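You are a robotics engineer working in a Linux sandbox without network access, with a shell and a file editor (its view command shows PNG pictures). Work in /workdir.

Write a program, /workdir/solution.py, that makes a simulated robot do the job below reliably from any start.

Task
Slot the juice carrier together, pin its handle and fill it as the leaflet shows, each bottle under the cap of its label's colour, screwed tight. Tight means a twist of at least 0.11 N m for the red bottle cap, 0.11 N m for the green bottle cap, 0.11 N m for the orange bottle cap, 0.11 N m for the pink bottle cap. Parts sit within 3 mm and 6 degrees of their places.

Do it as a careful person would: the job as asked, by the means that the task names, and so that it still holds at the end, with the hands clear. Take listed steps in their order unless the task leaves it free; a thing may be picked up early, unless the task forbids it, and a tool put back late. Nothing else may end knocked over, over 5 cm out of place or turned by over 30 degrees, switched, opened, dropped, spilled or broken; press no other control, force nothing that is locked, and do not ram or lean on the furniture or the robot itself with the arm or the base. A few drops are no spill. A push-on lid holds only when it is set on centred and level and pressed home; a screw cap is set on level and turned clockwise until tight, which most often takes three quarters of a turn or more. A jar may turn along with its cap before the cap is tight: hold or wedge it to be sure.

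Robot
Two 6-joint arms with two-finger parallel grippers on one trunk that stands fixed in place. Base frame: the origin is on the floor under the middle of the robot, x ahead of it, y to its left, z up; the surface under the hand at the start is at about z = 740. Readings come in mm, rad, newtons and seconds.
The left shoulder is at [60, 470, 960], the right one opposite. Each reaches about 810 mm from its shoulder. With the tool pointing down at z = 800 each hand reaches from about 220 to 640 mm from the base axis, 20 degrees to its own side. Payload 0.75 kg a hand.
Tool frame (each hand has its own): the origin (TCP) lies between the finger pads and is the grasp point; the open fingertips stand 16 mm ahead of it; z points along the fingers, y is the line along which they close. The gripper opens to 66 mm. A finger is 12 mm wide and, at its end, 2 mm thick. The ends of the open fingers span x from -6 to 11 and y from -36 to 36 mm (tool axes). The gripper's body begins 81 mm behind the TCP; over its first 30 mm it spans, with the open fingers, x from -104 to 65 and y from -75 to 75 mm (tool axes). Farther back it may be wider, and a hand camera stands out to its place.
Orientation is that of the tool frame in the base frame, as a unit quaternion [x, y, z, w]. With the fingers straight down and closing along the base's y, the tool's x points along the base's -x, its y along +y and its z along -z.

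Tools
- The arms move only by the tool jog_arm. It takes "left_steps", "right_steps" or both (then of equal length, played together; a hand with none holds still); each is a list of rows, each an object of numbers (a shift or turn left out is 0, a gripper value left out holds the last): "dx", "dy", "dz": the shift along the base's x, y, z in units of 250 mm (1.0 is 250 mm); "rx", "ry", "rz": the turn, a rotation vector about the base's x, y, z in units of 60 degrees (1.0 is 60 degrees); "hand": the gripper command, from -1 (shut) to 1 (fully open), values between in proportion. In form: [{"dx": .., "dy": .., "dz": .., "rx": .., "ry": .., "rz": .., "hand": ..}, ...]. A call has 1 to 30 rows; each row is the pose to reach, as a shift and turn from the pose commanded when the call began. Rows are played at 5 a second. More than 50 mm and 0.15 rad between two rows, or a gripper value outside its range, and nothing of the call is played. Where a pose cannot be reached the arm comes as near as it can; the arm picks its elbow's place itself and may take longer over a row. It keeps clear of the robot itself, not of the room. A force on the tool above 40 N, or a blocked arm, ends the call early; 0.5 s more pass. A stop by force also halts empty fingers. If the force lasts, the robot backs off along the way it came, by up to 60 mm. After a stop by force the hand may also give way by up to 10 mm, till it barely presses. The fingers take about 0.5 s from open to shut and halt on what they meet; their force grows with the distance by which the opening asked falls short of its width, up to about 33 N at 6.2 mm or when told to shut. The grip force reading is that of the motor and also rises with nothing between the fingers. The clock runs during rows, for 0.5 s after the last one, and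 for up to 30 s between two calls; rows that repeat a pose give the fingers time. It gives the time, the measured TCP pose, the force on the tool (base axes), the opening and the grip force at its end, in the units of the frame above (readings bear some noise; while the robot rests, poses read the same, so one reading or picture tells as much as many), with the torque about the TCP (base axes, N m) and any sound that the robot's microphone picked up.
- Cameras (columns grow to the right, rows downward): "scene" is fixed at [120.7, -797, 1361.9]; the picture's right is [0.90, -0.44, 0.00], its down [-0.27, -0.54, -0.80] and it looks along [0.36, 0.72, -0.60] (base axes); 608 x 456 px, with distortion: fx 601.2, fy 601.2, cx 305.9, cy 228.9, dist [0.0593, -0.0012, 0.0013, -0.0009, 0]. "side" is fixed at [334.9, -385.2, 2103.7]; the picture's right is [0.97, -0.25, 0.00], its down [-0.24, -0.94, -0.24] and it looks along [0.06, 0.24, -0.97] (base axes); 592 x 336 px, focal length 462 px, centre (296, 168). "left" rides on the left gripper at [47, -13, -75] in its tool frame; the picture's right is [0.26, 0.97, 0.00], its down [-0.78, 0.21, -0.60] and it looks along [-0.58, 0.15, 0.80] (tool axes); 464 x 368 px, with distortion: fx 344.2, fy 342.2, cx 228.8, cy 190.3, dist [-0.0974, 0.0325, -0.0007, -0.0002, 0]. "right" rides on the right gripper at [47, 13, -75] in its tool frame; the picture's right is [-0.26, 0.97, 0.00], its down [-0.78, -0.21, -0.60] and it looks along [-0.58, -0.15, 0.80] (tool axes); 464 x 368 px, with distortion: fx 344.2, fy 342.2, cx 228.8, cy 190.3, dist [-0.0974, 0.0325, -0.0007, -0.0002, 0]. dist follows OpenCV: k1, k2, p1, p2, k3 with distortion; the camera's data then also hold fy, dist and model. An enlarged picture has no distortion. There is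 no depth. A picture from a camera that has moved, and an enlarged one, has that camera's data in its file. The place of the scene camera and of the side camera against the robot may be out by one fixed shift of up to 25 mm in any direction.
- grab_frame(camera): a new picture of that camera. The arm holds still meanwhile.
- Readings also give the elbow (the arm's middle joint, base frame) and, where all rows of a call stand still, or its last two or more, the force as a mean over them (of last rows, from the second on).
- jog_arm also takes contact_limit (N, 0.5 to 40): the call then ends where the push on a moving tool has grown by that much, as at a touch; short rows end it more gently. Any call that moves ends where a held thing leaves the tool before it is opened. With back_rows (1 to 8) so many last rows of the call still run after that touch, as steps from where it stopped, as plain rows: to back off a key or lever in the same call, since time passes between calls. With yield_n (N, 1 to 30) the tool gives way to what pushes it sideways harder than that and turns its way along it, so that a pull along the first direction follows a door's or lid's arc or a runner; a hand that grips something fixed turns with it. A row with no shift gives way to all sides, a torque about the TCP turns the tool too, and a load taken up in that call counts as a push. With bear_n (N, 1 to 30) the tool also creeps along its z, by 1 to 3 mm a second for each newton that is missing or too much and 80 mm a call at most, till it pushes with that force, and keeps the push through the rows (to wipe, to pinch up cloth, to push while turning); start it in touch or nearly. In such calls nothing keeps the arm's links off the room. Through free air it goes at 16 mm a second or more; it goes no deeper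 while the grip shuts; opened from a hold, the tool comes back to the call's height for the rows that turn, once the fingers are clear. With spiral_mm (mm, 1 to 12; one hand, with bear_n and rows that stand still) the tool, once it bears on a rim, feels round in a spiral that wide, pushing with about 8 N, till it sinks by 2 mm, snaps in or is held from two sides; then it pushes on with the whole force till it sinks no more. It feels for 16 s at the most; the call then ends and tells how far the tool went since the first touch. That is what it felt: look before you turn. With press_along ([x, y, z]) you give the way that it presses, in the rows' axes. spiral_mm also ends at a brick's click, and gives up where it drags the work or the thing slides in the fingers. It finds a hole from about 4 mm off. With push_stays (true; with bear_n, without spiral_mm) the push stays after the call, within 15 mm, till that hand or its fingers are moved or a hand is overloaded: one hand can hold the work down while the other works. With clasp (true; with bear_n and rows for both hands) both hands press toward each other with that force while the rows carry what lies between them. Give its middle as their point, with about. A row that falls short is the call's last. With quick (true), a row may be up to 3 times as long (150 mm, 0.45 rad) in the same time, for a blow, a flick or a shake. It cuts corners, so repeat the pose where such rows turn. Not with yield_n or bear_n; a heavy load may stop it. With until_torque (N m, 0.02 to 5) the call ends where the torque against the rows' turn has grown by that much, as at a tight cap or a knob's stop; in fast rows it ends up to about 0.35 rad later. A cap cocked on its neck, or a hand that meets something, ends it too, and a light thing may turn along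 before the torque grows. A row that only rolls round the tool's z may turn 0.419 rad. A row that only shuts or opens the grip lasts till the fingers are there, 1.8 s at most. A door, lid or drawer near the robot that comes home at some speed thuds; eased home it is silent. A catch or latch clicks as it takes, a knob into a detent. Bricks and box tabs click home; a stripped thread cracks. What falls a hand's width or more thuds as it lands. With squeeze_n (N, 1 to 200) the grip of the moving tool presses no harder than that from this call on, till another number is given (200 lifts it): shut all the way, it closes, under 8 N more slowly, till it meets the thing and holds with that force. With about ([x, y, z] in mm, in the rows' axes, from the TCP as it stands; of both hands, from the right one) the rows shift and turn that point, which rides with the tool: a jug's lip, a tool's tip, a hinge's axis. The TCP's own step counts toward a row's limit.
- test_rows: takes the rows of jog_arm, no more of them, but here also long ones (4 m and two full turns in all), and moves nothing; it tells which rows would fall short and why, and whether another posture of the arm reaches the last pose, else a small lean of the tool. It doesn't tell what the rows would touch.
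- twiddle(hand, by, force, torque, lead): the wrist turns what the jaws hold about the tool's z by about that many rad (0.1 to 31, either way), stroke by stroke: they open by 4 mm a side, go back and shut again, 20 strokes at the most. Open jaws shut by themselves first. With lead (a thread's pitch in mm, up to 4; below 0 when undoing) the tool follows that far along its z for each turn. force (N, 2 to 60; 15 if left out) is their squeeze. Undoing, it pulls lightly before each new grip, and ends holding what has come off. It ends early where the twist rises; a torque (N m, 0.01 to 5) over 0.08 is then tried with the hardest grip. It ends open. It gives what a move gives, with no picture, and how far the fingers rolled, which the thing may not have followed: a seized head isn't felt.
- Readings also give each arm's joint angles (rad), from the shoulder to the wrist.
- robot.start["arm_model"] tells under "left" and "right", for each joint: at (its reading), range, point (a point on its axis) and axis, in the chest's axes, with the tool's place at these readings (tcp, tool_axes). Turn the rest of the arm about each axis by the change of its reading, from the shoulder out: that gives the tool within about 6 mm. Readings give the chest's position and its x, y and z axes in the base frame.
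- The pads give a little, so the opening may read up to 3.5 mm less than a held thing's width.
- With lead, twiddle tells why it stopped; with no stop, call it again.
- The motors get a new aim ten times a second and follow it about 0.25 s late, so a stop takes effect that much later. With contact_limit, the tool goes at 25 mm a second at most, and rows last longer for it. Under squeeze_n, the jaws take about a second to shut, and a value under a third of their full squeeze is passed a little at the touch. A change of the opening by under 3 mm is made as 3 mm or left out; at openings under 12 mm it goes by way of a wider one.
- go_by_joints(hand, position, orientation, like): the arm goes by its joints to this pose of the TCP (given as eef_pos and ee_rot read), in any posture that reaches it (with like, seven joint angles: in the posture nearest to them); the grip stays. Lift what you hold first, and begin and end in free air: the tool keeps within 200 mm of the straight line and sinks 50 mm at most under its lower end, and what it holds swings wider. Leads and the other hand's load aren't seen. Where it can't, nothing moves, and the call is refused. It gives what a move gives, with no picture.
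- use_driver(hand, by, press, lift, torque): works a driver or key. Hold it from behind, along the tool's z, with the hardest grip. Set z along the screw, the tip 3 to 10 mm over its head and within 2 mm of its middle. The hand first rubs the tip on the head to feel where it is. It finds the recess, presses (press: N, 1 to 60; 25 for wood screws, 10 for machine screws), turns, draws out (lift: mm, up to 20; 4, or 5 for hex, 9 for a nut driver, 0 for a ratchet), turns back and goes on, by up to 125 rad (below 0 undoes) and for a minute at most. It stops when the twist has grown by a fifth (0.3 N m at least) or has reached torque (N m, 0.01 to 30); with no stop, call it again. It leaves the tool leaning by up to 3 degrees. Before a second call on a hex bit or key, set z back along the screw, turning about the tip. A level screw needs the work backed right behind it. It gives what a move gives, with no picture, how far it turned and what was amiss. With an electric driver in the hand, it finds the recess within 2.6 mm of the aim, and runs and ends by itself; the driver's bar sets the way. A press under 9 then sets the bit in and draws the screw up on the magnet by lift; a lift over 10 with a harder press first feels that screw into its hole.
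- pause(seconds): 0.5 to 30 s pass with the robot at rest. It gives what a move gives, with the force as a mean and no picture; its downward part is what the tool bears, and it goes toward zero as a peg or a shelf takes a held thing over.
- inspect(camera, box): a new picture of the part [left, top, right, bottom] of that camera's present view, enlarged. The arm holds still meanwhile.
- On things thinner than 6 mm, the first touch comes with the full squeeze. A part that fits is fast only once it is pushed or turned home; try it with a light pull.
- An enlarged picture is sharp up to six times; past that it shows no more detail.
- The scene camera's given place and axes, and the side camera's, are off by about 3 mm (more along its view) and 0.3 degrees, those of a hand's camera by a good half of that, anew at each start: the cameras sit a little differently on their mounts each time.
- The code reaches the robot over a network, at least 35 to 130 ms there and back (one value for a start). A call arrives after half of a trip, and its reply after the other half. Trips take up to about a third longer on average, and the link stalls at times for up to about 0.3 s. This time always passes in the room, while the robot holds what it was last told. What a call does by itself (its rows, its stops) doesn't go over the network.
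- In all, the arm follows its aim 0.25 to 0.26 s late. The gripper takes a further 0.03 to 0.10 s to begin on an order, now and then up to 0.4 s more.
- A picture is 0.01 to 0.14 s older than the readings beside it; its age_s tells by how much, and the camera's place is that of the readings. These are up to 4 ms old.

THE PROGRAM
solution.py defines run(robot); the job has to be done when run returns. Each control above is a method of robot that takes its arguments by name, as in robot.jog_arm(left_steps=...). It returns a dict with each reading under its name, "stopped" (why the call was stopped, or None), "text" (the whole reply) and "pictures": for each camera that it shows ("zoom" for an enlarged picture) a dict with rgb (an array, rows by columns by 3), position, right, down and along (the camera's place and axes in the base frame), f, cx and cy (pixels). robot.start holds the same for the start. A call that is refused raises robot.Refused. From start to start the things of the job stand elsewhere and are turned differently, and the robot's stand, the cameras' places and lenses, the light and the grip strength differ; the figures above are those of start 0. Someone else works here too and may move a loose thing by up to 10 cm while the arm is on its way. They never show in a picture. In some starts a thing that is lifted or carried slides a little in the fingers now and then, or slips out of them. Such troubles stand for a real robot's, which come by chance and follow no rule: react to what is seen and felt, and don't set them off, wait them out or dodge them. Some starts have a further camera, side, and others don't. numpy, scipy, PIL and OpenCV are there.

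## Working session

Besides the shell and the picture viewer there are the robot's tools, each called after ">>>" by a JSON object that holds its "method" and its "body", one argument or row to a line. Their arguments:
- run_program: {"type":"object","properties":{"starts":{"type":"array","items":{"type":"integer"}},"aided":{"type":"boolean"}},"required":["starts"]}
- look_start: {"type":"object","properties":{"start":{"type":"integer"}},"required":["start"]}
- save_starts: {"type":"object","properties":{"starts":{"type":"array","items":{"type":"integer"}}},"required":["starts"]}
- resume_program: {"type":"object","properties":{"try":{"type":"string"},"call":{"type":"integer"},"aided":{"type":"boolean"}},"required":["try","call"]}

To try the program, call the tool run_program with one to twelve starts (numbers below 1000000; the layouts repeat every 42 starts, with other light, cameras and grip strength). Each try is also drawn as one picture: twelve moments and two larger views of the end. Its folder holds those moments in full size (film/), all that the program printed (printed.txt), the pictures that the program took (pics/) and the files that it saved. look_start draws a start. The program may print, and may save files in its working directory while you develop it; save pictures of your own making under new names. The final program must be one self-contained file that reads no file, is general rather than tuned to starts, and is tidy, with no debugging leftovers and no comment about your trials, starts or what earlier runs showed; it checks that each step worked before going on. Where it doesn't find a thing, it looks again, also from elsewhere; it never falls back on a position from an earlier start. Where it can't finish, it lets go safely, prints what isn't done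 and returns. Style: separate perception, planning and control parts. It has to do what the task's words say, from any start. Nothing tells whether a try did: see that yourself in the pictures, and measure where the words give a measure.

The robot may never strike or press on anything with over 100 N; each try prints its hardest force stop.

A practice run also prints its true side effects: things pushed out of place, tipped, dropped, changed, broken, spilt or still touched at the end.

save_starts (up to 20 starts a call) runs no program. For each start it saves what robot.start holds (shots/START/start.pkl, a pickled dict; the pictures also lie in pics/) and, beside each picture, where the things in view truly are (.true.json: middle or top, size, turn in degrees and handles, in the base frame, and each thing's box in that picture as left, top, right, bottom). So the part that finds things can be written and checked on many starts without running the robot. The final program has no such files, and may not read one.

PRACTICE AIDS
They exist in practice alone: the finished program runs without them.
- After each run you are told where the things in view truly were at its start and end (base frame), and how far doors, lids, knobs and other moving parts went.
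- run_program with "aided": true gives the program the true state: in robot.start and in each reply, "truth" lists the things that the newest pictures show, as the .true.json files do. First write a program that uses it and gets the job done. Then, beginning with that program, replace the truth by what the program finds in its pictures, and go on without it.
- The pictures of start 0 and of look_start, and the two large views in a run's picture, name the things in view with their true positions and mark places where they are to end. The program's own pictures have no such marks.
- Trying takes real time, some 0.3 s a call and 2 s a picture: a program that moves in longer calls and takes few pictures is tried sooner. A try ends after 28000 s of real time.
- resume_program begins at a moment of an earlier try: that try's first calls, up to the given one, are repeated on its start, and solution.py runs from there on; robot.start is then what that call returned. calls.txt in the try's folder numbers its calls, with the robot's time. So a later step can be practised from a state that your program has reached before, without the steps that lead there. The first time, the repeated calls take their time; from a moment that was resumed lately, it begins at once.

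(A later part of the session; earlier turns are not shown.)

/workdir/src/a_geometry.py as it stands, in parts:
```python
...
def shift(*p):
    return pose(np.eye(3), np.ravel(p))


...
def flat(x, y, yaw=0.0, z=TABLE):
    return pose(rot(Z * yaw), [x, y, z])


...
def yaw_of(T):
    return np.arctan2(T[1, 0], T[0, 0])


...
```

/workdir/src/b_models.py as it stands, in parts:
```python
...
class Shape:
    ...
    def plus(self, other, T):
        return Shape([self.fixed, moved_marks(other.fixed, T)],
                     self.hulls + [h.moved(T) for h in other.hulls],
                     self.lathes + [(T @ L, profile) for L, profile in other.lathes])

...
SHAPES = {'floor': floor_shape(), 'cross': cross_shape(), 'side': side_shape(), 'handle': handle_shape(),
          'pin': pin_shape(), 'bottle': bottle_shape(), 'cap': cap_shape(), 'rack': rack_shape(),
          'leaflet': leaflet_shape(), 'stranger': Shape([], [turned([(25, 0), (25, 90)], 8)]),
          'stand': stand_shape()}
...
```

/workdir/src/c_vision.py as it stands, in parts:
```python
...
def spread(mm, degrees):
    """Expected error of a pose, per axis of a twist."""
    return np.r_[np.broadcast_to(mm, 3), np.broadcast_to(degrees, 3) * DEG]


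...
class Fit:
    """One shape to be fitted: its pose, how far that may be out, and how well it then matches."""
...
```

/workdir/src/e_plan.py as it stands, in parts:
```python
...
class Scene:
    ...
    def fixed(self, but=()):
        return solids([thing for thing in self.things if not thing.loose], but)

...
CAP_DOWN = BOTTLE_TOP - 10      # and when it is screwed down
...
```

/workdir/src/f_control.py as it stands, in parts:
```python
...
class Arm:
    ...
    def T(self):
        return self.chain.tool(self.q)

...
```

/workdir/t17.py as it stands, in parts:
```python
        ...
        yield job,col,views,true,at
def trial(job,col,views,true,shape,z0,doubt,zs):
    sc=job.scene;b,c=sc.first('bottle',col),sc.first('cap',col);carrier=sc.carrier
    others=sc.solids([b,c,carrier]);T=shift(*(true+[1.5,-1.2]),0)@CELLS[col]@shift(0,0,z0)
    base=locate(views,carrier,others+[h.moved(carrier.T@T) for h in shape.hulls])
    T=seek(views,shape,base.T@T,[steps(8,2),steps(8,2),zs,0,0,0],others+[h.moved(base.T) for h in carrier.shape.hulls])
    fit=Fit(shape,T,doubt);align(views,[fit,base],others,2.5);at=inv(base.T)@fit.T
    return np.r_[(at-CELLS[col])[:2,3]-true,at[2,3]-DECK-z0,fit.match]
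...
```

View /workdir/v/a.png

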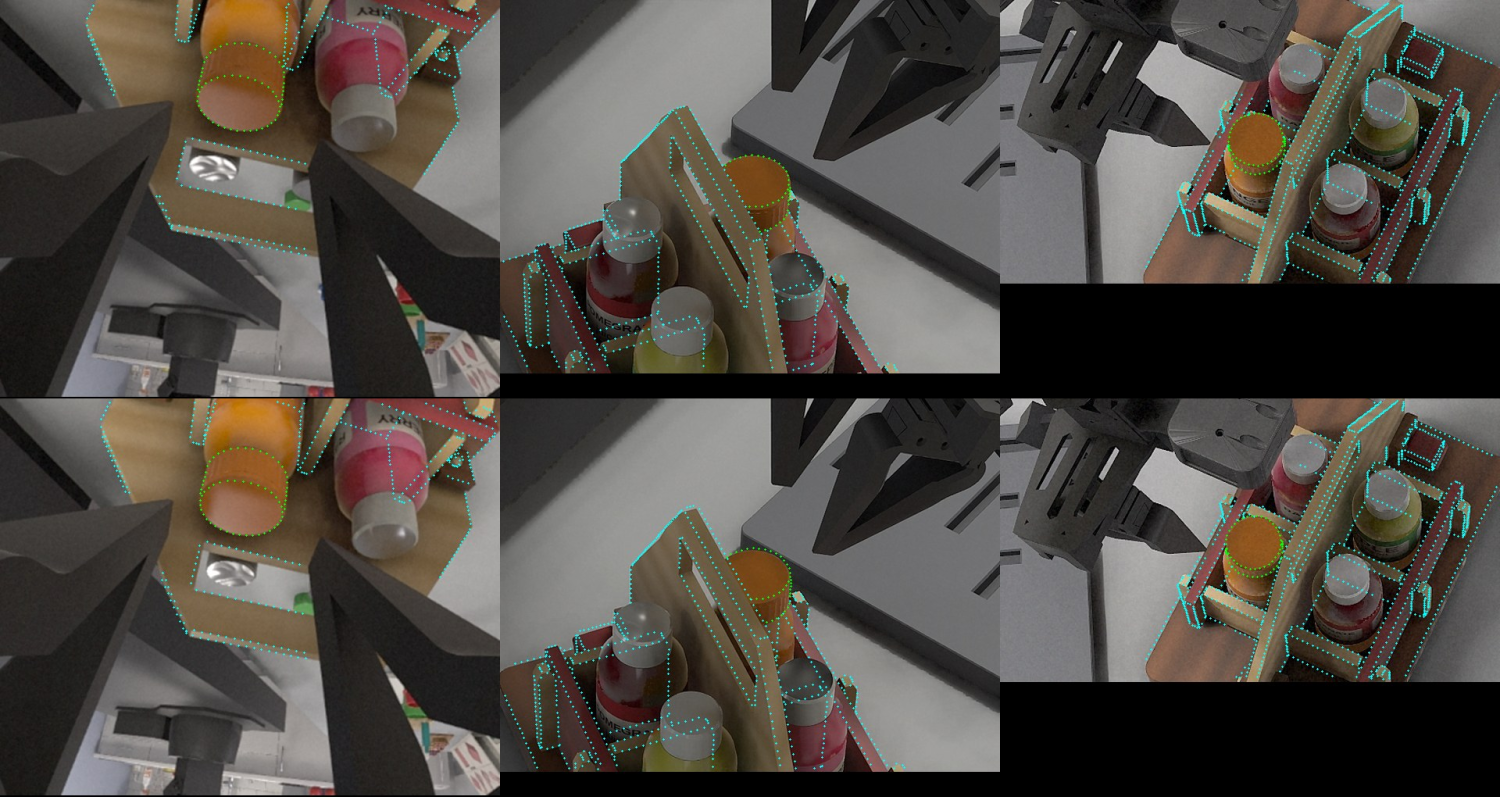

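```bash
cd /workdir && ls runs/029_start28 | grep -v "^d[0-9]\|^ck"; ls runs/029_start28/pics | tail -4; ls runs/029_start28/film | head; cat runs/029_start28/printed.txt; cat shots/1/pics/000_scene.true.json | head -60
```

```text
calls.txt
film
film.png
log.txt
pics
printed.txt
solution.py
996_right.json
996_right.png
997_zoom.json
997_zoom.png
00_0s.png
01_1867s.png
02_2208s.png
03_2485s.png
04_2637s.png
05_2763s.png
06_2893s.png
07_2992s.png
08_3056s.png
09_3124s.png
FAILED tightening the orange cap <run_path>.Trouble: the orange cap does not get tight
== end call 2312 t 3218.5 real 3399
{"time_s": 0.0, "things": [{"name": "carrier floor", "centre": [565.0, 24.0, 762.0], "size": [204.0, 136.0, 44.0], "yaw": 175.0, "tilt": 0, "foot_top_z": [740.0, 784.0], "box": [238, 205, 354, 287]}, {"name": "cross board", "centre": [441.0, 222.0, 775.0], "size": [126.0, 6.0, 58.0], "yaw": -88.0, "tilt": 0, "foot_top_z": [745.0, 804.0], "box": [294, 296, 326, 371]}, {"name": "cross board", "centre": [475.0, 223.0, 775.0], "size": [126.0, 6.0, 58.0], "yaw": -88.0, "tilt": 0, "foot_top_z": [745.0, 804.0], "box": [274, 289, 308, 363]}, {"name": "cross board", "centre": [509.0, 224.0, 775.0], "size": [126.0, 6.0, 58.0], "yaw": -88.0, "tilt": 0, "foot_top_z": [745.0, 804.0], "box": [256, 283, 291, 356]}, {"name": "side board", "centre": [543.0, 225.0, 770.0], "size": [126.0, 6.0, 50.0], "yaw": -88.0, "tilt": 0, "foot_top_z": [745.0, 795.0], "box": [237, 279, 275, 350]}, {"name": "side board", "centre": [577.0, 227.0, 770.0], "size": [126.0, 6.0, 50.0], "yaw": -88.0, "tilt": 0, "foot_top_z": [745.0, 795.0], "box": [220, 274, 259, 343]}, {"name": "handle board", "centre": [611.0, 228.0, 814.0], "size": [192.0, 6.0, 138.0], "yaw": -88.0, "tilt": 0, "foot_top_z": [745.0, 883.0], "box": [191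, 246, 251, 352]}, {"name": "locking pin", "centre": [357.0, 299.0, 748.0], "size": [16.0, 47.0, 16.0], "yaw": -111.0, "tilt": 0, "foot_top_z": [740.0, 756.0], "box": [327, 389, 352, 415]}, {"name": "locking pin", "centre": [309.0, 201.0, 748.0], "size": [16.0, 47.0, 16.0], "yaw": 138.0, "tilt": 0, "foot_top_z": [740.0, 756.0], "box": [371, 355, 399, 372]}, {"name": "pomegranate juice bottle", "centre": [485.0, -231.0, 788.0], "size": [38.0, 38.0, 96.0], "yaw": 14.0, "tilt": 0, "foot_top_z": [740.0, 835.0], "box": [366, 148, 385, 189]}, {"name": "apple juice bottle", "centre": [616.0, -128.0, 788.0], "size": [38.0, 38.0, 96.0], "yaw": -133.0, "tilt": 0, "foot_top_z": [740.0, 835.0], "box": [296, 158, 313, 199]}, {"name": "orange juice bottle", "centre": [439.0, -137.0, 788.0], "size": [38.0, 38.0, 96.0], "yaw": 79.0, "tilt": 0, "foot_top_z": [740.0, 835.0], "box": [371, 178, 392, 220]}, {"name": "raspberry juice bottle", "centre": [306.0, 40.0, 788.0], "size": [38.0, 38.0, 96.0], "yaw": -117.0, "tilt": 0, "foot_top_z": [740.0, 835.0], "box": [405, 258, 431, 302]}, {"name": "red bottle cap", "centre": [324.0, -164.0, 747.0], "size": [30.0, 30.0, 15.0], "yaw": -6.0, "tilt": 0, "foot_top_z": [740.0, 755.0], "box": [427, 214, 443, 228]}, {"name": "green bottle cap", "centre": [385.0, 4.0, 747.0], "size": [30.0, 30.0, 15.0], "yaw": 106.0, "tilt": 0, "foot_top_z": [740.0, 755.0], "box": [374, 258, 390, 274]}, {"name": "orange bottle cap", "centre": [666.0, -252.0, 747.0], "size": [30.0, 30.0, 15.0], "yaw": 138.0, "tilt": 0, "foot_top_z": [740.0, 755.0], "box": [302, 150, 314, 162]}]}
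```

```bash
cd /workdir && python - <<'E'
s=open('t17.py').read()
s=s.replace("def trial(job,col,views,true,shape,z0,doubt,zs):","def trial(job,col,views,true,shape,z0,doubt,zs,w):")
s=s.replace("    fit=Fit(shape,T,doubt);align","    n=len(SHAPES['floor'].fixed);base.shape=copy.copy(base.shape);base.shape.fixed=base.shape.fixed.copy();base.shape.fixed[n:,12]*=w;base.doubt=spread([3,3,1.2],[.2,.2,2]);base.T=flat(*base.T[:2,3],yaw_of(base.T),base.T[2,3])\n    fit=Fit(shape,T,doubt);align")
i=s.index("    V={");j=s.index("    R=[]")
s=s[:i]+"    B=SHAPES['bottle'].plus(SHAPES['cap'],shift(0,0,CAP_DOWN-.5));V={w:(B,0,spread([2.5,2.5,.4],0),0,w) for w in (1,.1,.01)}\n"+s[j:]
open('t17.py','w').write(s)
E
time python t17.py 029_start14 029_start21 029_start24 029_start28 029_start31 2>&1 | tail -120
```

```text
start14 orange right+scene [-0.2  4.6] [-0.5  0.6 -0.4] m0.00 [-0.7  0.6 -0.1] m0.93 [-0.7  0.8 -0.2] m0.92 [-0.5  0.7 -0.1] m0.93
start14 orange right+scene [-0.2  4.6] [-0.6  0.4 -0.6] m0.00 [-0.5  0.6  0.1] m0.94 [-0.5  0.8  0.1] m0.93 [-0.3  0.7  0.3] m0.94
start14 orange right+scene+side [-4.6 -3.4] [ 2.2 -0.4 -0.6] m0.00 [1.7 1.  0.5] m0.79 [1.2 0.6 0.4] m0.83 [ 1.1 -0.9 -0.3] m0.83
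start14 orange right+scene [-4.1  2.7] [ 0.4  0.8 -0.7] m0.00 [0.5 1.  0.1] m0.91 [0.5 1.5 0.3] m0.91 [0.5 1.3 0.5] m0.89
start14 orange right+scene+side [-4.1 -4.5] [ 1.4  0.5 -0.7] m0.00 [1.1 1.  0.6] m0.83 [ 0.5 -0.1 -0.1] m0.88 [ 0.5 -0.4  0.8] m0.87
start14 orange right+scene+side [-4.1 -4.5] [ 1.8  0.7 -0.7] m0.00 [1.1 2.9 1.1] m0.74 [ 0.5  0.9 -0. ] m0.76 [ 0.7  0.1 -0.1] m0.80
start21 orange right+scene+side [1.3 0.6] [ 0.3  0.9 -0.4] m0.00 [-0.   0.7  0.1] m0.84 [0.2 0.7 0.4] m0.86 [0.3 1.5 0.8] m0.85
start21 orange right+scene+side [1.3 0.6] [ 0.2  0.9 -0.4] m0.00 [0.1 0.8 0.1] m0.86 [0.2 0.7 0.4] m0.86 [0.2 1.5 0.8] m0.88
start21 orange right+scene+side [-5.4 -0.4] [ 2.2  0.6 -0.4] m0.00 [0.  0.4 0. ] m0.72 [1.3 0.6 0.2] m0.82 [1.1 0.5 0.4] m0.82
start21 orange right+scene+side [-1.8 -0.3] [ 1.9  0.2 -0.5] m0.00 [1.5 0.6 0.1] m0.80 [1.  0.3 0.2] m0.84 [0.5 1.2 0.3] m0.79
start21 pink right+side [ 2.9 -4.5] [1.9 2.2 0.6] m0.00 [1.3 0.9 0.1] m0.86 [1.3 0.8 0.1] m0.88 [0.9 1.3 0.8] m0.88
start21 pink right+side [ 2.9 -4.5] [ 1.5  0.8 -0.6] m0.00 [1.4 1.  0. ] m0.85 [1.2 0.7 0.3] m0.90 [1.  0.9 0.7] m0.90
start21 pink right+scene+side [4.6 5.2] [-0.2 -0.4 -0.5] m0.00 [-0.5 -0.3  0.1] m0.81 [-0.2 -0.3  0.3] m0.83 [-0.  -0.3  0.6] m0.79
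start21 pink right+side [ 0.  -0.4] [-0.8 -0.2 -0.5] m0.00 [-1.  -0.1  0. ] m0.78 [-0.6  0.2  0.3] m0.80 [-1.2  1.8 -0.1] m0.76
start21 red right+scene+side [-1.7 -0.7] [-0.4 -0.2 -1.2] m0.00 [-0.5 -0.  -0.4] m0.82 [-0.2  0.  -0.3] m0.84 [0.4 0.1 0.2] m0.84
start21 red right+side [-1.7 -0.7] [-0.6 -0.2 -1.1] m0.00 [-0.7 -0.6 -0.1] m0.84 [-0.6 -0.4 -0. ] m0.84 [-0.3 -0.3  0.7] m0.86
start21 red right+scene [ 2.6 -5.1] [ 1.4 -0.2 -1.2] m0.00 [ 1.4 -0.1 -0.5] m0.77 [ 1.4 -0.2 -0.4] m0.78 [ 1.1 -0.3  0.2] m0.77
start21 red right [-1.4  0.7] [ 0.2 -4.6  2.8] m0.00 [ 0.4 -1.   0.3] m0.85 [ 0.4 -1.4  0.5] m0.85 [1.1 0.  0.2] m0.85
start21 red right+scene+side [-0.1  4. ] [ 0.5  0.3 -1.1] m0.00 [ 0.1  0.  -0.1] m0.79 [ 0.2  0.3 -0.1] m0.78 [0.2 0.3 0.3] m0.79
start21 red right [-2.3  0.1] [ 1.  -0.6 -1.1] m0.00 [ 0.6 -1.3  0.1] m0.82 [ 0.7 -1.6  0.2] m0.82 [ 1.6 -1.7  0.3] m0.82
start21 green right+scene+side [ 1.  -0.3] [-0.2 -0.3 -1.1] m0.00 [-0.4 -0.3 -0.5] m0.85 [-0.3 -0.2 -0.1] m0.82 [-0.3 -0.3  0.3] m0.84
start21 green right+scene+side [ 1.  -0.3] [-0.2 -0.3 -1. ] m0.00 [-0.4 -0.1 -0.5] m0.80 [-0.4 -0.3 -0.1] m0.83 [-0.4 -0.3  0.2] m0.83
start21 green right+scene+side [3.9 4.2] [-0.5 -0.3 -1.2] m0.00 [-0.8 -0.1 -0.6] m0.82 [-0.1  0.2 -0.2] m0.82 [-0.1  0.2  0.4] m0.82
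start21 green right+scene [ 4.1 -3. ] [-0.4  0.6 -1.1] m0.00 [-0.8  0.2 -0.1] m0.68 [-0.2  0.9 -0.1] m0.72 [-0.2  0.9  0.4] m0.72
start21 green right+scene [1.8 0.3] [-1.5  0.1 -1.3] m0.00 [-1.5 -0.8  0.1] m0.69 [-0.5  0.1 -0.2] m0.68 [-0.5  0.3  0.3] m0.65
start21 orange right+scene+side [-1.8 -0.3] [-1.2  0.2 -0.7] m0.00 [-1.3  0.1 -0.1] m0.83 [-0.6  0.4  0.2] m0.85 [-0.5  0.4  0.4] m0.87
start21 orange right+scene+side [ 4.6 -0.7] [-1.2  0.  -0.7] m0.00 [-1.5  0.2  0.1] m0.83 [-0.8  0.4  0.2] m0.85 [-0.9  0.5 -0.1] m0.86
start21 orange right+scene+side [ 5.2 -1.5] [-1.7 -0.2 -0.7] m0.00 [-2.   0.2  0.1] m0.82 [-1.5  0.3  0.2] m0.85 [-1.4  1.1  0.7] m0.84
start21 orange right+scene+side [-0.1  0.9] [-1.  -0.8 -0.8] m0.00 [-1.3 -0.2 -0. ] m0.85 [-0.8 -0.2  0.2] m0.87 [-0.8  0.5  0.7] m0.86
start21 pink right+scene+side [ 0.6 -1.3] [-1.3  0.4 -0.8] m0.00 [-1.7  0.8 -0. ] m0.77 [-1.2  0.7  0.3] m0.80 [-1.2  1.1  0.5] m0.78
start21 red right+side [-1.4  0.7] [-1.4 -0.3 -1.9] m0.00 [-1.9 -1.2 -0.3] m0.81 [-1.8 -1.2 -0.2] m0.82 [-1.1 -1.1  0.6] m0.83
start21 red right+side [-1.4  0.7] [-1.2  0.1 -2.2] m0.00 [-1.6 -1.2 -0.3] m0.81 [-1.6 -1.1 -0.2] m0.80 [-0.7 -1.1  0.8] m0.83
start21 red right+side [-0.3 -1. ] [-0.9  1.  -2.2] m0.00 [-1.4 -0.4 -0.3] m0.85 [-1.3 -0.4 -0.2] m0.85 [-0.6 -0.2  0.7] m0.88
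start21 green right+scene+side [1.8 0.3] [-1.  -0.3 -1.3] m0.00 [-1.4 -0.3 -0.6] m0.77 [-0.9 -0.1 -0.4] m0.73 [-0.6 -0.1  0. ] m0.76
start24 orange right+scene [-3.1 -1.1] [ 0.7 -0.2 -1.1] m0.00 [ 1.1  0.2 -0.2] m0.91 [ 1.1  0.2 -0.1] m0.90 [0.9 0.3 0.4] m0.89
start24 orange right+scene [-3.1 -1.1] [ 0.7 -0.1 -1.1] m0.00 [ 1.1  0.2 -0.2] m0.86 [ 1.   0.2 -0.2] m0.85 [0.9 0.3 0.3] m0.84
start24 orange right+scene [-4.8 -3.6] [ 0.  -1.1 -1.8] m0.00 [ 0.4 -0.5 -0.5] m0.83 [ 0.1 -0.4 -0.3] m0.92 [ 0.  -0.3  0.1] m0.89
start24 orange right+scene [-4.8 -3.6] [ 0.7 -1.3 -1.6] m0.00 [ 1.2 -0.7 -0.3] m0.80 [ 0.8 -0.6 -0.1] m0.83 [ 0.8 -0.4  0.7] m0.86
start24 orange right+scene [-4.5 -5. ] [ 0.4  0.2 -1.8] m0.00 [ 1.1  0.9 -0.6] m0.85 [ 0.4  0.9 -0.4] m0.88 [0.3 1.1 0.2] m0.89
start24 orange right+scene [-5.3 -4.5] [ 1.3 -0.5 -1.7] m0.00 [ 2.1  0.1 -0.3] m0.79 [ 1.3 -0.1 -0.4] m0.82 [1.3 0.2 0.2] m0.83
start28 orange left+scene+side [2.7 0.6] [-0.3  1.2 -0.8] m0.00 [-0.4  1.1 -0.3] m0.92 [-0.3  1.2 -0.2] m0.92 [-0.2  1.2 -0.1] m0.92
start28 orange left+scene+side [2.7 0.6] [-0.4  1.1 -0.9] m0.00 [-0.4  1.1 -0.2] m0.88 [-0.3  1.2 -0.2] m0.89 [-0.2  1.2 -0.1] m0.87
start28 orange left+scene+side [-4.5  0.7] [ 1.9 -0.5 -0.5] m0.00 [ 1.8 -0.4  0.1] m0.86 [ 0.9 -0.3  0. ] m0.89 [ 0.7 -0.2  0. ] m0.89
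start28 orange left+scene+side [-5.3  0.2] [ 2.6  0.1 -0.5] m0.00 [2.5 0.2 0.1] m0.88 [ 1.6  0.3 -0. ] m0.90 [ 1.4  0.4 -0. ] m0.90
start28 orange left+scene+side [-3.9 -0.1] [ 1.3  0.2 -0.6] m0.00 [ 1.3  0.2 -0.1] m0.90 [ 0.2  0.5 -0.1] m0.90 [ 0.   0.6 -0.1] m0.92
start28 orange left+scene+side [-4.7  2.9] [ 2.  -0.4 -0.7] m0.00 [ 2.  -0.4 -0.1] m0.89 [ 0.9 -0.1 -0. ] m0.90 [ 0.7 -0.  -0. ] m0.89
start31 orange right+scene [-1.8 -0.1] [ 0.8  0.3 -0.3] m0.00 [0.7 0.3 0.1] m0.82 [0.5 0.3 0.2] m0.83 [0.4 0.5 0.4] m0.84
start31 orange right+scene [-1.8 -0.1] [ 0.7  0.2 -0.4] m0.00 [0.6 0.3 0.1] m0.81 [0.5 0.5 0.3] m0.83 [0.6 0.7 0.6] m0.83
start31 orange right+scene+side [-4.5 -4.4] [ 1.   0.4 -0.6] m0.00 [ 1.1  0.4 -0.1] m0.81 [ 0.7  0.3 -0.2] m0.85 [0.6 0.5 0.1] m0.83
start31 orange right+scene+side [ 0.4 -2.1] [ 1.   1.  -0.5] m0.00 [ 0.8  0.9 -0.1] m0.85 [ 0.3  0.8 -0.3] m0.84 [ 0.2  0.8 -0.1] m0.85
start31 pink right+scene [-2.  -4.6] [ 0.5  0.9 -0.4] m0.00 [0.4 1.  0.1] m0.81 [-0.1  1.   0.1] m0.80 [-0.7  0.8 -0.1] m0.81
start31 pink right+scene+side [-2.  -4.6] [ 0.2  0.8 -0.6] m0.00 [ 0.1  0.8 -0.2] m0.84 [-0.1  0.8 -0.1] m0.88 [-0.2  0.9  0.1] m0.88
start31 pink right+scene [4.8 4.1] [-0.5  0.7 -0.5] m0.00 [-0.6  0.6 -0. ] m0.78 [-0.5  0.8  0.2] m0.82 [-0.2  1.1  0.4] m0.83
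start31 pink right+scene [0.6 1.1] [-1.2  0.5 -0.7] m0.00 [-0.9  0.8  0. ] m0.77 [-1.   1.   0.1] m0.78 [-1.   1.   0.1] m0.78
start31 pink right+scene [1.4 0.4] [-1.2  0.3 -0.5] m0.00 [-1.3  0.5  0.1] m0.77 [-1.4  0.7  0.2] m0.77 [-1.7  0.7  0. ] m0.77
[14.5 13.8 11.  11.2] [4.6 3.  2.2 2.4]
real	1m37.730s
user	1m36.205s
sys	0m1.210s
```

```bash
cd /workdir && python - <<'E'
s=open('t17.py').read()
i=s.index("    B=SHAPES");j=s.index("    R=[]")
s=s[:i]+"    B=SHAPES['bottle'].plus(SHAPES['cap'],shift(0,0,CAP_DOWN-.5));V={0:(SHAPES['cap'],CAP_DOWN-.5,spread([2.5,2.5,.3],0),0,.1),1:(SHAPES['cap'],CAP_DOWN-.5,spread([2.5,2.5,.3],0),0,.04),2:(B,0,spread([2.5,2.5,.3],0),0,.04)}\n"+s[j:]
open('t17.py','w').write(s)
E
time python t17.py 029_start14 029_start21 029_start24 029_start28 029_start31 > v/t17.txt 2>&1; head -8 v/t17.txt; tail -1 v/t17.txt; cat t14.py t15.py t5.py
```

```text
start14 orange right+scene [-0.2  4.6] [-0.5  0.6 -0.4] m0.00 [-0.5  0.1 -0.2] m0.97 [-0.4  0.1 -0.1] m0.97 [-0.7  0.8 -0.2] m0.92
start14 orange right+scene [-0.2  4.6] [-0.6  0.4 -0.6] m0.00 [-0.4  0.1 -0. ] m0.97 [-0.2  0.   0. ] m0.97 [-0.4  0.8  0.1] m0.93
start14 orange right+scene+side [-4.6 -3.4] [ 2.2 -0.4 -0.6] m0.00 [ 0.6  0.9 -0.3] m0.82 [ 0.5  0.1 -0.3] m0.85 [ 0.9 -0.5 -0.2] m0.81
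start14 orange right+scene [-4.1  2.7] [ 0.4  0.8 -0.7] m0.00 [0.4 1.  0.2] m0.97 [0.4 1.  0.2] m0.96 [0.4 1.5 0.3] m0.90
start14 orange right+scene+side [-4.1 -4.5] [ 1.4  0.5 -0.7] m0.00 [0.3 0.8 0.1] m0.89 [0.1 0.1 0. ] m0.92 [ 0.5 -0.4 -0.3] m0.86
start14 orange right+scene+side [-4.1 -4.5] [ 1.8  0.7 -0.7] m0.00 [0.2 1.3 0.1] m0.91 [ 0.1  0.4 -0.1] m0.91 [ 0.6  0.3 -0.3] m0.77
start21 orange right+scene+side [1.3 0.6] [ 0.3  0.9 -0.4] m0.00 [0.2 0.4 0.5] m0.92 [0.2 0.4 0.7] m0.91 [0.3 0.7 0.6] m0.83
start21 orange right+scene+side [1.3 0.6] [ 0.2  0.9 -0.4] m0.00 [0.2 0.6 0.3] m0.91 [0.2 0.5 0.5] m0.92 [0.3 0.7 0.5] m0.86
[14.5  9.2  8.4 10.4] [4.6 1.6 1.5 2. ]
import sys;sys.path[:0]=['/workdir/src']
from z_dev import *
job,k,n,_=restore(open('runs/029_start1/ck99.bin','rb').read())
arm=job.busy;print(arm.side,arm.held,arm.q,arm.T[:3,3],arm.width)
for t in job.scene.things: print(t,t.T[:3,3],round(yaw_of(t.T)/DEG))
sc=job.scene;thing=arm.held
berth=berth_for('bottle',sc.carrier.T,CELLS['green'])
plan=plan_transfer(sc,{arm.side:arm.chain},thing,berth,inv(arm.in_hand));print(plan and plan.cost)
T=plan.goal@berth.offset(berth.distances[-1])@plan.turn@inv(arm.in_hand)
q=arm.chain.solve(T);np.set_printoptions(precision=2);print(q,T[:3,3],T[:3,2])
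parts=gripper(arm.width)+[h.moved(arm.in_hand) for h in thing.shape.hulls];obs=job.obstacles(arm)
chain=arm.chain;start=arm.q;end=q;rest=arm.rest
lifts = [(0, 0), (30, 30), (70, 0), (0, 70), (70, 70), (130, 50), (50, 130), (130, 130), (200, 120), (120, 200)]
ways = [[raised(chain, start, a), raised(chain, end, b)] for a, b in lifts]
ways += [[raised(chain, start, h), raised(chain, (start + end) / 2, 2 * h), raised(chain, end, h)] for h in (50, 110)]
ways += [[raised(chain, start, h), rest, raised(chain, end, h)] for h in (0, 70, 150)]
for vias in ways:
    corners=[start]+vias+[end]
    line = [start] + [q for a, b in zip(corners, corners[1:]) for q in joint_line(chain, a, b, 14)]
    poses = np.array([chain.tool(q) for q in line])
    room = np.minimum(clearance(parts, poses, obs, 22), height_of(parts, poses));k=room.argmin()
    print([chain.tool(c)[:3,3].round() for c in vias],room[0].round(1),room[-1].round(1),room.min().round(1),k,len(line),[str(t) for t in sc.things if t is not thing and clearance(parts,poses[k],t.hulls())<room[k]+1])
import sys;sys.path[:0]=['/workdir/src']
from z_dev import *
job,k,n,_=restore(open('runs/029_start31/ck23.bin','rb').read())
sc=job.scene
for t in job.scene.things: print(t,t.T[:3,3],round(yaw_of(t.T)/DEG))
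thing=sc.first('cap','red');holds,costs=grips('cap')
for side,chain in job.chains.items():
    print(side,pick_costs(sc,chain,thing,holds)[0].min(0), chain.strain(pick_path((thing.T@likenesses('cap'))[:,None]@holds)).max(0).min(0))
    print(chain.shoulder,chain.offsets/DEG)
chain=job.chains['right'];np.set_printoptions(precision=1,linewidth=200)
fr=(thing.T@likenesses('cap'))[:,None]
paths=pick_path(fr@holds)
for g in (6,8,10):
  for k in range(16):
    st=chain.strain(paths[:,k,g]).max()
    if np.isfinite(st): print(g,k,st.round(1),height_of(gripper(36),paths[:,k,g]).min().round(1),[(str(t),clearance(gripper(36),paths[:,k,g],t.hulls()).min().round(1)) for t in sc.things if t is not thing and clearance(gripper(36),paths[:,k,g],t.hulls()).min()<12])
from dbg import *
import builtins,time,traceback
builtins.note=lambda *a:None;builtins.dump=lambda *a,**k:None;builtins.DEV={'n':0};builtins.traceback=traceback
from h_job import *
def P(*a): print(*a,end=' ',flush=True)
def world(s):
    W=pickle.load(open(f'old/world{s}.pkl','rb'));th=[Thing(k,T,c) for k,T,c in W['things']]+[Thing('stand',flat(0,0))]
    return Scene(th,*W['table']),{h:Chain(h,W['errors'][h]) for h in SIDES}
class A:
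    def __init__(s,side,ch): s.side=side;s.chain=ch;s.held=None
class Dry(Job):
    def __init__(s,sc,ch): s.scene=sc;s.ch=ch;s.arms={h:A(h,ch[h]) for h in ch};s.busy=None;s.n=0
    chains=property(lambda s:s.ch)
    def survey(s): pass
    def refresh(s): pass
    def relocate(s,t): pass
    def retire(s): pass
    def recover(s,t,a): P('!!',repr(t));Job.recover(s,t,a)
    def take(s,t,plan): s.arms[plan.side].held=t;t.T=t.T@plan.likeness;return True
    def put(s,plan,berth,host):
        t=s.arms[plan.side].held;t.T=plan.goal@plan.turn;s.n+=not host
        P(('%s%.1f' if host else '(%s %%s%%.1f)'%t)%(plan.side[0],plan.cost))
    def let_go(s,arm): arm.held=None
    def drag(s,plan): s.n+=1;s.scene.move_carrier(plan.sites[-1]);T=plan.sites[-1];P('=>[%d %d %d]%s%.1f'%(*T[:2,3],yaw_of(T)/DEG,plan.side[0],plan.cost));return True
    def misfit(s,part,place):
        part.k=getattr(part,'k',0)+1
        return np.array([-13,0,0,.3,0,0])*[part.k<2,1,1,part.k<3,1,1]*(part.kind=='pin')
    def squeeze(s,arm,pin,place,choice,above): pin.T=s.scene.carrier.T@place@rolled(place,PIN_ROLL);P('<%s>'%arm.side[0]);return above
    def roll(s,arm,*a): P('<%s>'%arm.side[0])
    def view_cap(s,colour):
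        b,c=s.scene.first('bottle',colour),s.scene.first('cap',colour);c.T=b.T@shift(0,0,CAP_DOWN);plan=plan_strokes(s.scene,s.chains,b,c)
        if plan is None: raise OutOfReach('turn')
        return None,plan,b.T,c.T
    def run_down(s,arm,plan,*a): P('%s%.1fw%.0f'%(plan.side[0],plan.cost,plan.sweep/DEG))
    def tighten_cap(s,c): pass
    def centre_bottle(s,*a): pass
if __name__=='__main__':
  for s in (map(int,sys.argv[1:]) if sys.argv[1:] else S12):
    j=Dry(*world(s));t0=time.time();T=j.scene.carrier.T;P(s,'[%d %d %d]'%(*T[:2,3],yaw_of(T)/DEG))
    for d,*step in j.steps():
        if 'reach' in d: P('|')
        try: j.carry_out(*step)
        except Trouble as e: P('FAILED',d,e);break
    print('extra',j.n,'%.0fs'%(time.time()-t0))
real	1m35.899s
user	1m34.802s
sys	0m0.877s
```

```bash
cd /workdir && cat t13.py; for s in 28 21 14; do echo $s; grep "wring" runs/029_start$s/log.txt | head -8 | cut -c1-200; done; python t13.py 029_start28 029_start21 029_start14 029_start24 029_start31 2>&1 | head -60
```

```text
import re,sys,numpy as np
rows=[]
for run,yaw in (('029_start14',-146),('029_start21',-125),('029_start24',33),('029_start28',-33),('029_start31',-164),('028_start21',-123)):
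    L=open(f'runs/{run}/log.txt').read().split('\n');col=None;prev=None;w=None;out={}
    for l in L:
        m=re.search(r'== step \d+ \w+ the (\w+) (cap|bottle)',l)
        if m: col=m[1]
        if 'wring' in l:
            v=re.findall(r'\[([^\]]*)\]',l);w=(float(l.split()[3]),np.array(v[-2].split(),float))
        m=re.search(r'TRUE (\w+).*byaw (\S+)',l)
        if m:
            b=float(m[2])
            if m[1]=='top' and w:
                s=1 if col in('orange','pink') else -1;y=np.radians(yaw);back=s*np.array([-np.sin(y),np.cos(y)]);left=np.array([back[1],-back[0]])
                out.setdefault(col,[]).append((w[1][:2]@back,w[1][:2]@left,w[0],(prev-b+180)%360-180));w=None
            prev=b
    for c,r in out.items(): print(run,c,' '.join('(%.1f %.1f|%.2f|%d)'%x for x in r[:9]))
    rows+=[x for r in out.values() for x in r]
r=np.array(rows)
for lo,hi in((-9,-2),(-2,-1),(-1,0),(0,1),(1,2),(2,3),(3,4),(4,5),(5,6),(6,12)):
    k=(r[:,0]>=lo)&(r[:,0]<hi)
    if k.any(): print(lo,hi,k.sum(),'met %.2f sd %.2f turn %.0f'%(r[k,2].mean(),r[k,2].std(),r[k,3].mean()))
28
   wring 840.26 0.01 0.01 None [ 2.8  4.4 -1. ] [-9.1  8.7 29.2]
   wring 839.97 0.07 0.06 None [ 3.9  5.6 -0.8] [-8.3  7.3 28.5]
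   wring 840.08 0.00 -0.01 None [ 3.3  5.5 -0.6] [-7.9  7.5 28. ]
   wring 839.98 0.02 -0.01 None [ 2.5  5.2 -0.8] [-8.2  6.9 28.1]
   wring 839.90 0.04 0.03 None [ 4.1  5.5 -0.5] [-9.1  8.5 28.3]
   wring 840.04 -0.02 -0.04 None [ 3.6  6.2 -0.4] [-8.4  7.8 29.4]
   wring 840.16 -0.01 -0.02 None [ 3.4  5.8 -0.7] [-8.6  7.7 28.8]
   wring 840.15 -0.06 -0.09 None [ 2.8  4.9 -0.8] [-9.8  8.5 28.3]
21
   wring 841.16 -0.01 0.17 None [ 1.4 -1.9 -0.8] [ 7.5  5.1 20.5]
   wring 840.99 -0.08 0.09 None [ 3.8 -3.6 -0.7] [ 7.8  4.1 21.6]
   wring 840.90 -0.03 0.18 None [-1.2  1.  -0.8] [ 4.8  4.4 20.3]
   wring 841.08 -0.02 0.14 None [ 2.7 -3.1 -0.5] [ 6.1  4.4 20.8]
   wring 840.82 -0.02 0.29 None [-1.1 -2.5 -1.2] [ 9.3  4.7 24. ]
   wring 840.76 0.03 0.38 None [-1.2 -0.4 -0.4] [ 8.6  6.7 24. ]
   wring 840.88 -0.04 0.26 None [-1.1 -1.1 -0.4] [ 7.9  6.6 23.3]
   wring 840.87 -0.03 0.26 None [-2.  -0.3 -0.5] [ 8.4  6.7 22.7]
14
   wring 839.79 0.05 0.07 None [ 1.7 -4.5 -1.4] [ 8.7  3.9 22.8]
   wring 839.82 0.02 -0.05 None [ 2.7 -3.9 -0.8] [10.4  5.3 24.9]
   wring 839.73 -0.02 -0.15 None [ 1.9 -4.9 -1. ] [10.6  4.8 24.9]
   wring 839.73 -0.01 -0.09 None [ 2.3 -4.4 -0.7] [10.4  5.8 23.1]
   wring 839.79 0.01 -0.04 None [ 3.4 -6.8 -0.6] [10.   3.8 22.2]
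   wring 839.92 0.04 0.09 None [ 2.6 -3.8 -0.7] [10.   4.9 22.9]
   wring 839.87 0.01 0.04 None [ 2.1 -4.1 -0.6] [ 9.7  4.8 23. ]
   wring 840.07 0.00 -0.04 None [ 2.8 -5.1 -1. ] [ 5.1  1.9 22.8]
029_start14 orange (4.7 1.1|0.07|8) (4.7 -0.1|-0.05|8) (5.1 1.2|-0.15|14) (4.9 0.6|-0.09|5) (7.5 1.0|-0.04|6) (4.6 -0.0|0.09|11) (4.6 0.6|0.04|21) (5.8 0.5|-0.04|11) (5.0 0.4|-0.07|12)
029_start21 orange (2.2 0.8|0.17|14) (5.2 0.8|0.09|9) (-1.6 -0.1|0.18|30) (4.0 1.0|0.14|20)
029_start21 pink (0.5 2.7|0.29|22) (-0.8 1.0|0.38|6) (-0.3 1.5|0.26|13) (-1.5 1.4|0.26|13)
029_start21 red (1.5 0.5|0.34|19) (0.2 0.1|0.32|31) (-0.1 0.4|0.11|30) (0.2 0.6|0.25|36)
029_start21 green (1.2 -0.4|0.05|15) (1.5 -0.5|0.28|14) (4.4 -0.7|-0.09|9) (5.5 -0.4|-0.11|8) (6.5 -0.3|-0.00|6) (6.2 -0.1|0.06|4) (5.0 -0.8|0.11|5) (5.0 -0.8|0.02|7) (5.0 -0.1|-0.07|8)
029_start24 orange (2.6 -1.4|0.06|10) (3.0 -1.1|0.09|16) (6.4 -2.4|-0.09|5) (4.9 -1.8|-0.10|8) (3.9 -1.4|0.07|17) (3.1 -0.4|-0.12|19) (0.6 -0.6|0.14|21) (4.6 -1.9|-0.12|10) (7.3 -0.5|-0.12|5)
029_start28 orange (5.2 -0.0|0.01|8) (6.8 0.2|0.06|6) (6.4 -0.2|-0.01|8) (5.7 -0.7|-0.01|7) (6.8 0.4|0.03|4) (7.2 -0.4|-0.04|4) (6.7 -0.3|-0.02|4) (5.6 -0.3|-0.09|7) (5.9 -0.4|0.06|8)
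029_start31 orange (0.9 -0.8|0.21|15) (0.5 -0.6|-0.03|29) (-1.7 1.3|0.23|14) (5.1 -1.5|-0.13|7)
029_start31 pink (3.9 0.4|0.17|16) (0.6 1.1|0.21|4) (1.1 1.6|0.32|8) (1.6 1.6|0.23|4)
028_start21 orange (2.9 -0.3|0.25|15) (5.3 0.8|0.07|6) (3.7 -0.0|0.12|15) (4.0 0.6|0.15|15) (4.5 0.1|0.15|16) (-1.3 0.7|0.27|31)
028_start21 pink (0.5 2.6|0.27|5) (-0.2 3.4|0.32|24) (-3.6 1.2|0.32|18) (-2.2 1.8|0.31|14) (-2.2 1.6|0.29|16) (-1.4 1.5|0.32|14)
028_start21 red (0.5 0.8|0.28|22) (-0.0 0.5|0.30|31) (-0.6 1.1|0.23|33) (1.2 0.6|0.26|36) (-1.6 0.5|0.39|36) (0.1 0.9|0.28|29)
-9 -2 3 met 0.31 sd 0.01 turn 16
-2 -1 7 met 0.25 sd 0.09 turn 23
-1 0 12 met 0.24 sd 0.13 turn 20
0 1 12 met 0.20 sd 0.12 turn 20
1 2 18 met 0.15 sd 0.11 turn 18
2 3 13 met 0.10 sd 0.08 turn 17
3 4 23 met 0.02 sd 0.12 turn 14
4 5 41 met -0.04 sd 0.09 turn 10
5 6 76 met -0.04 sd 0.08 turn 6
6 12 92 met -0.04 sd 0.07 turn 5
```

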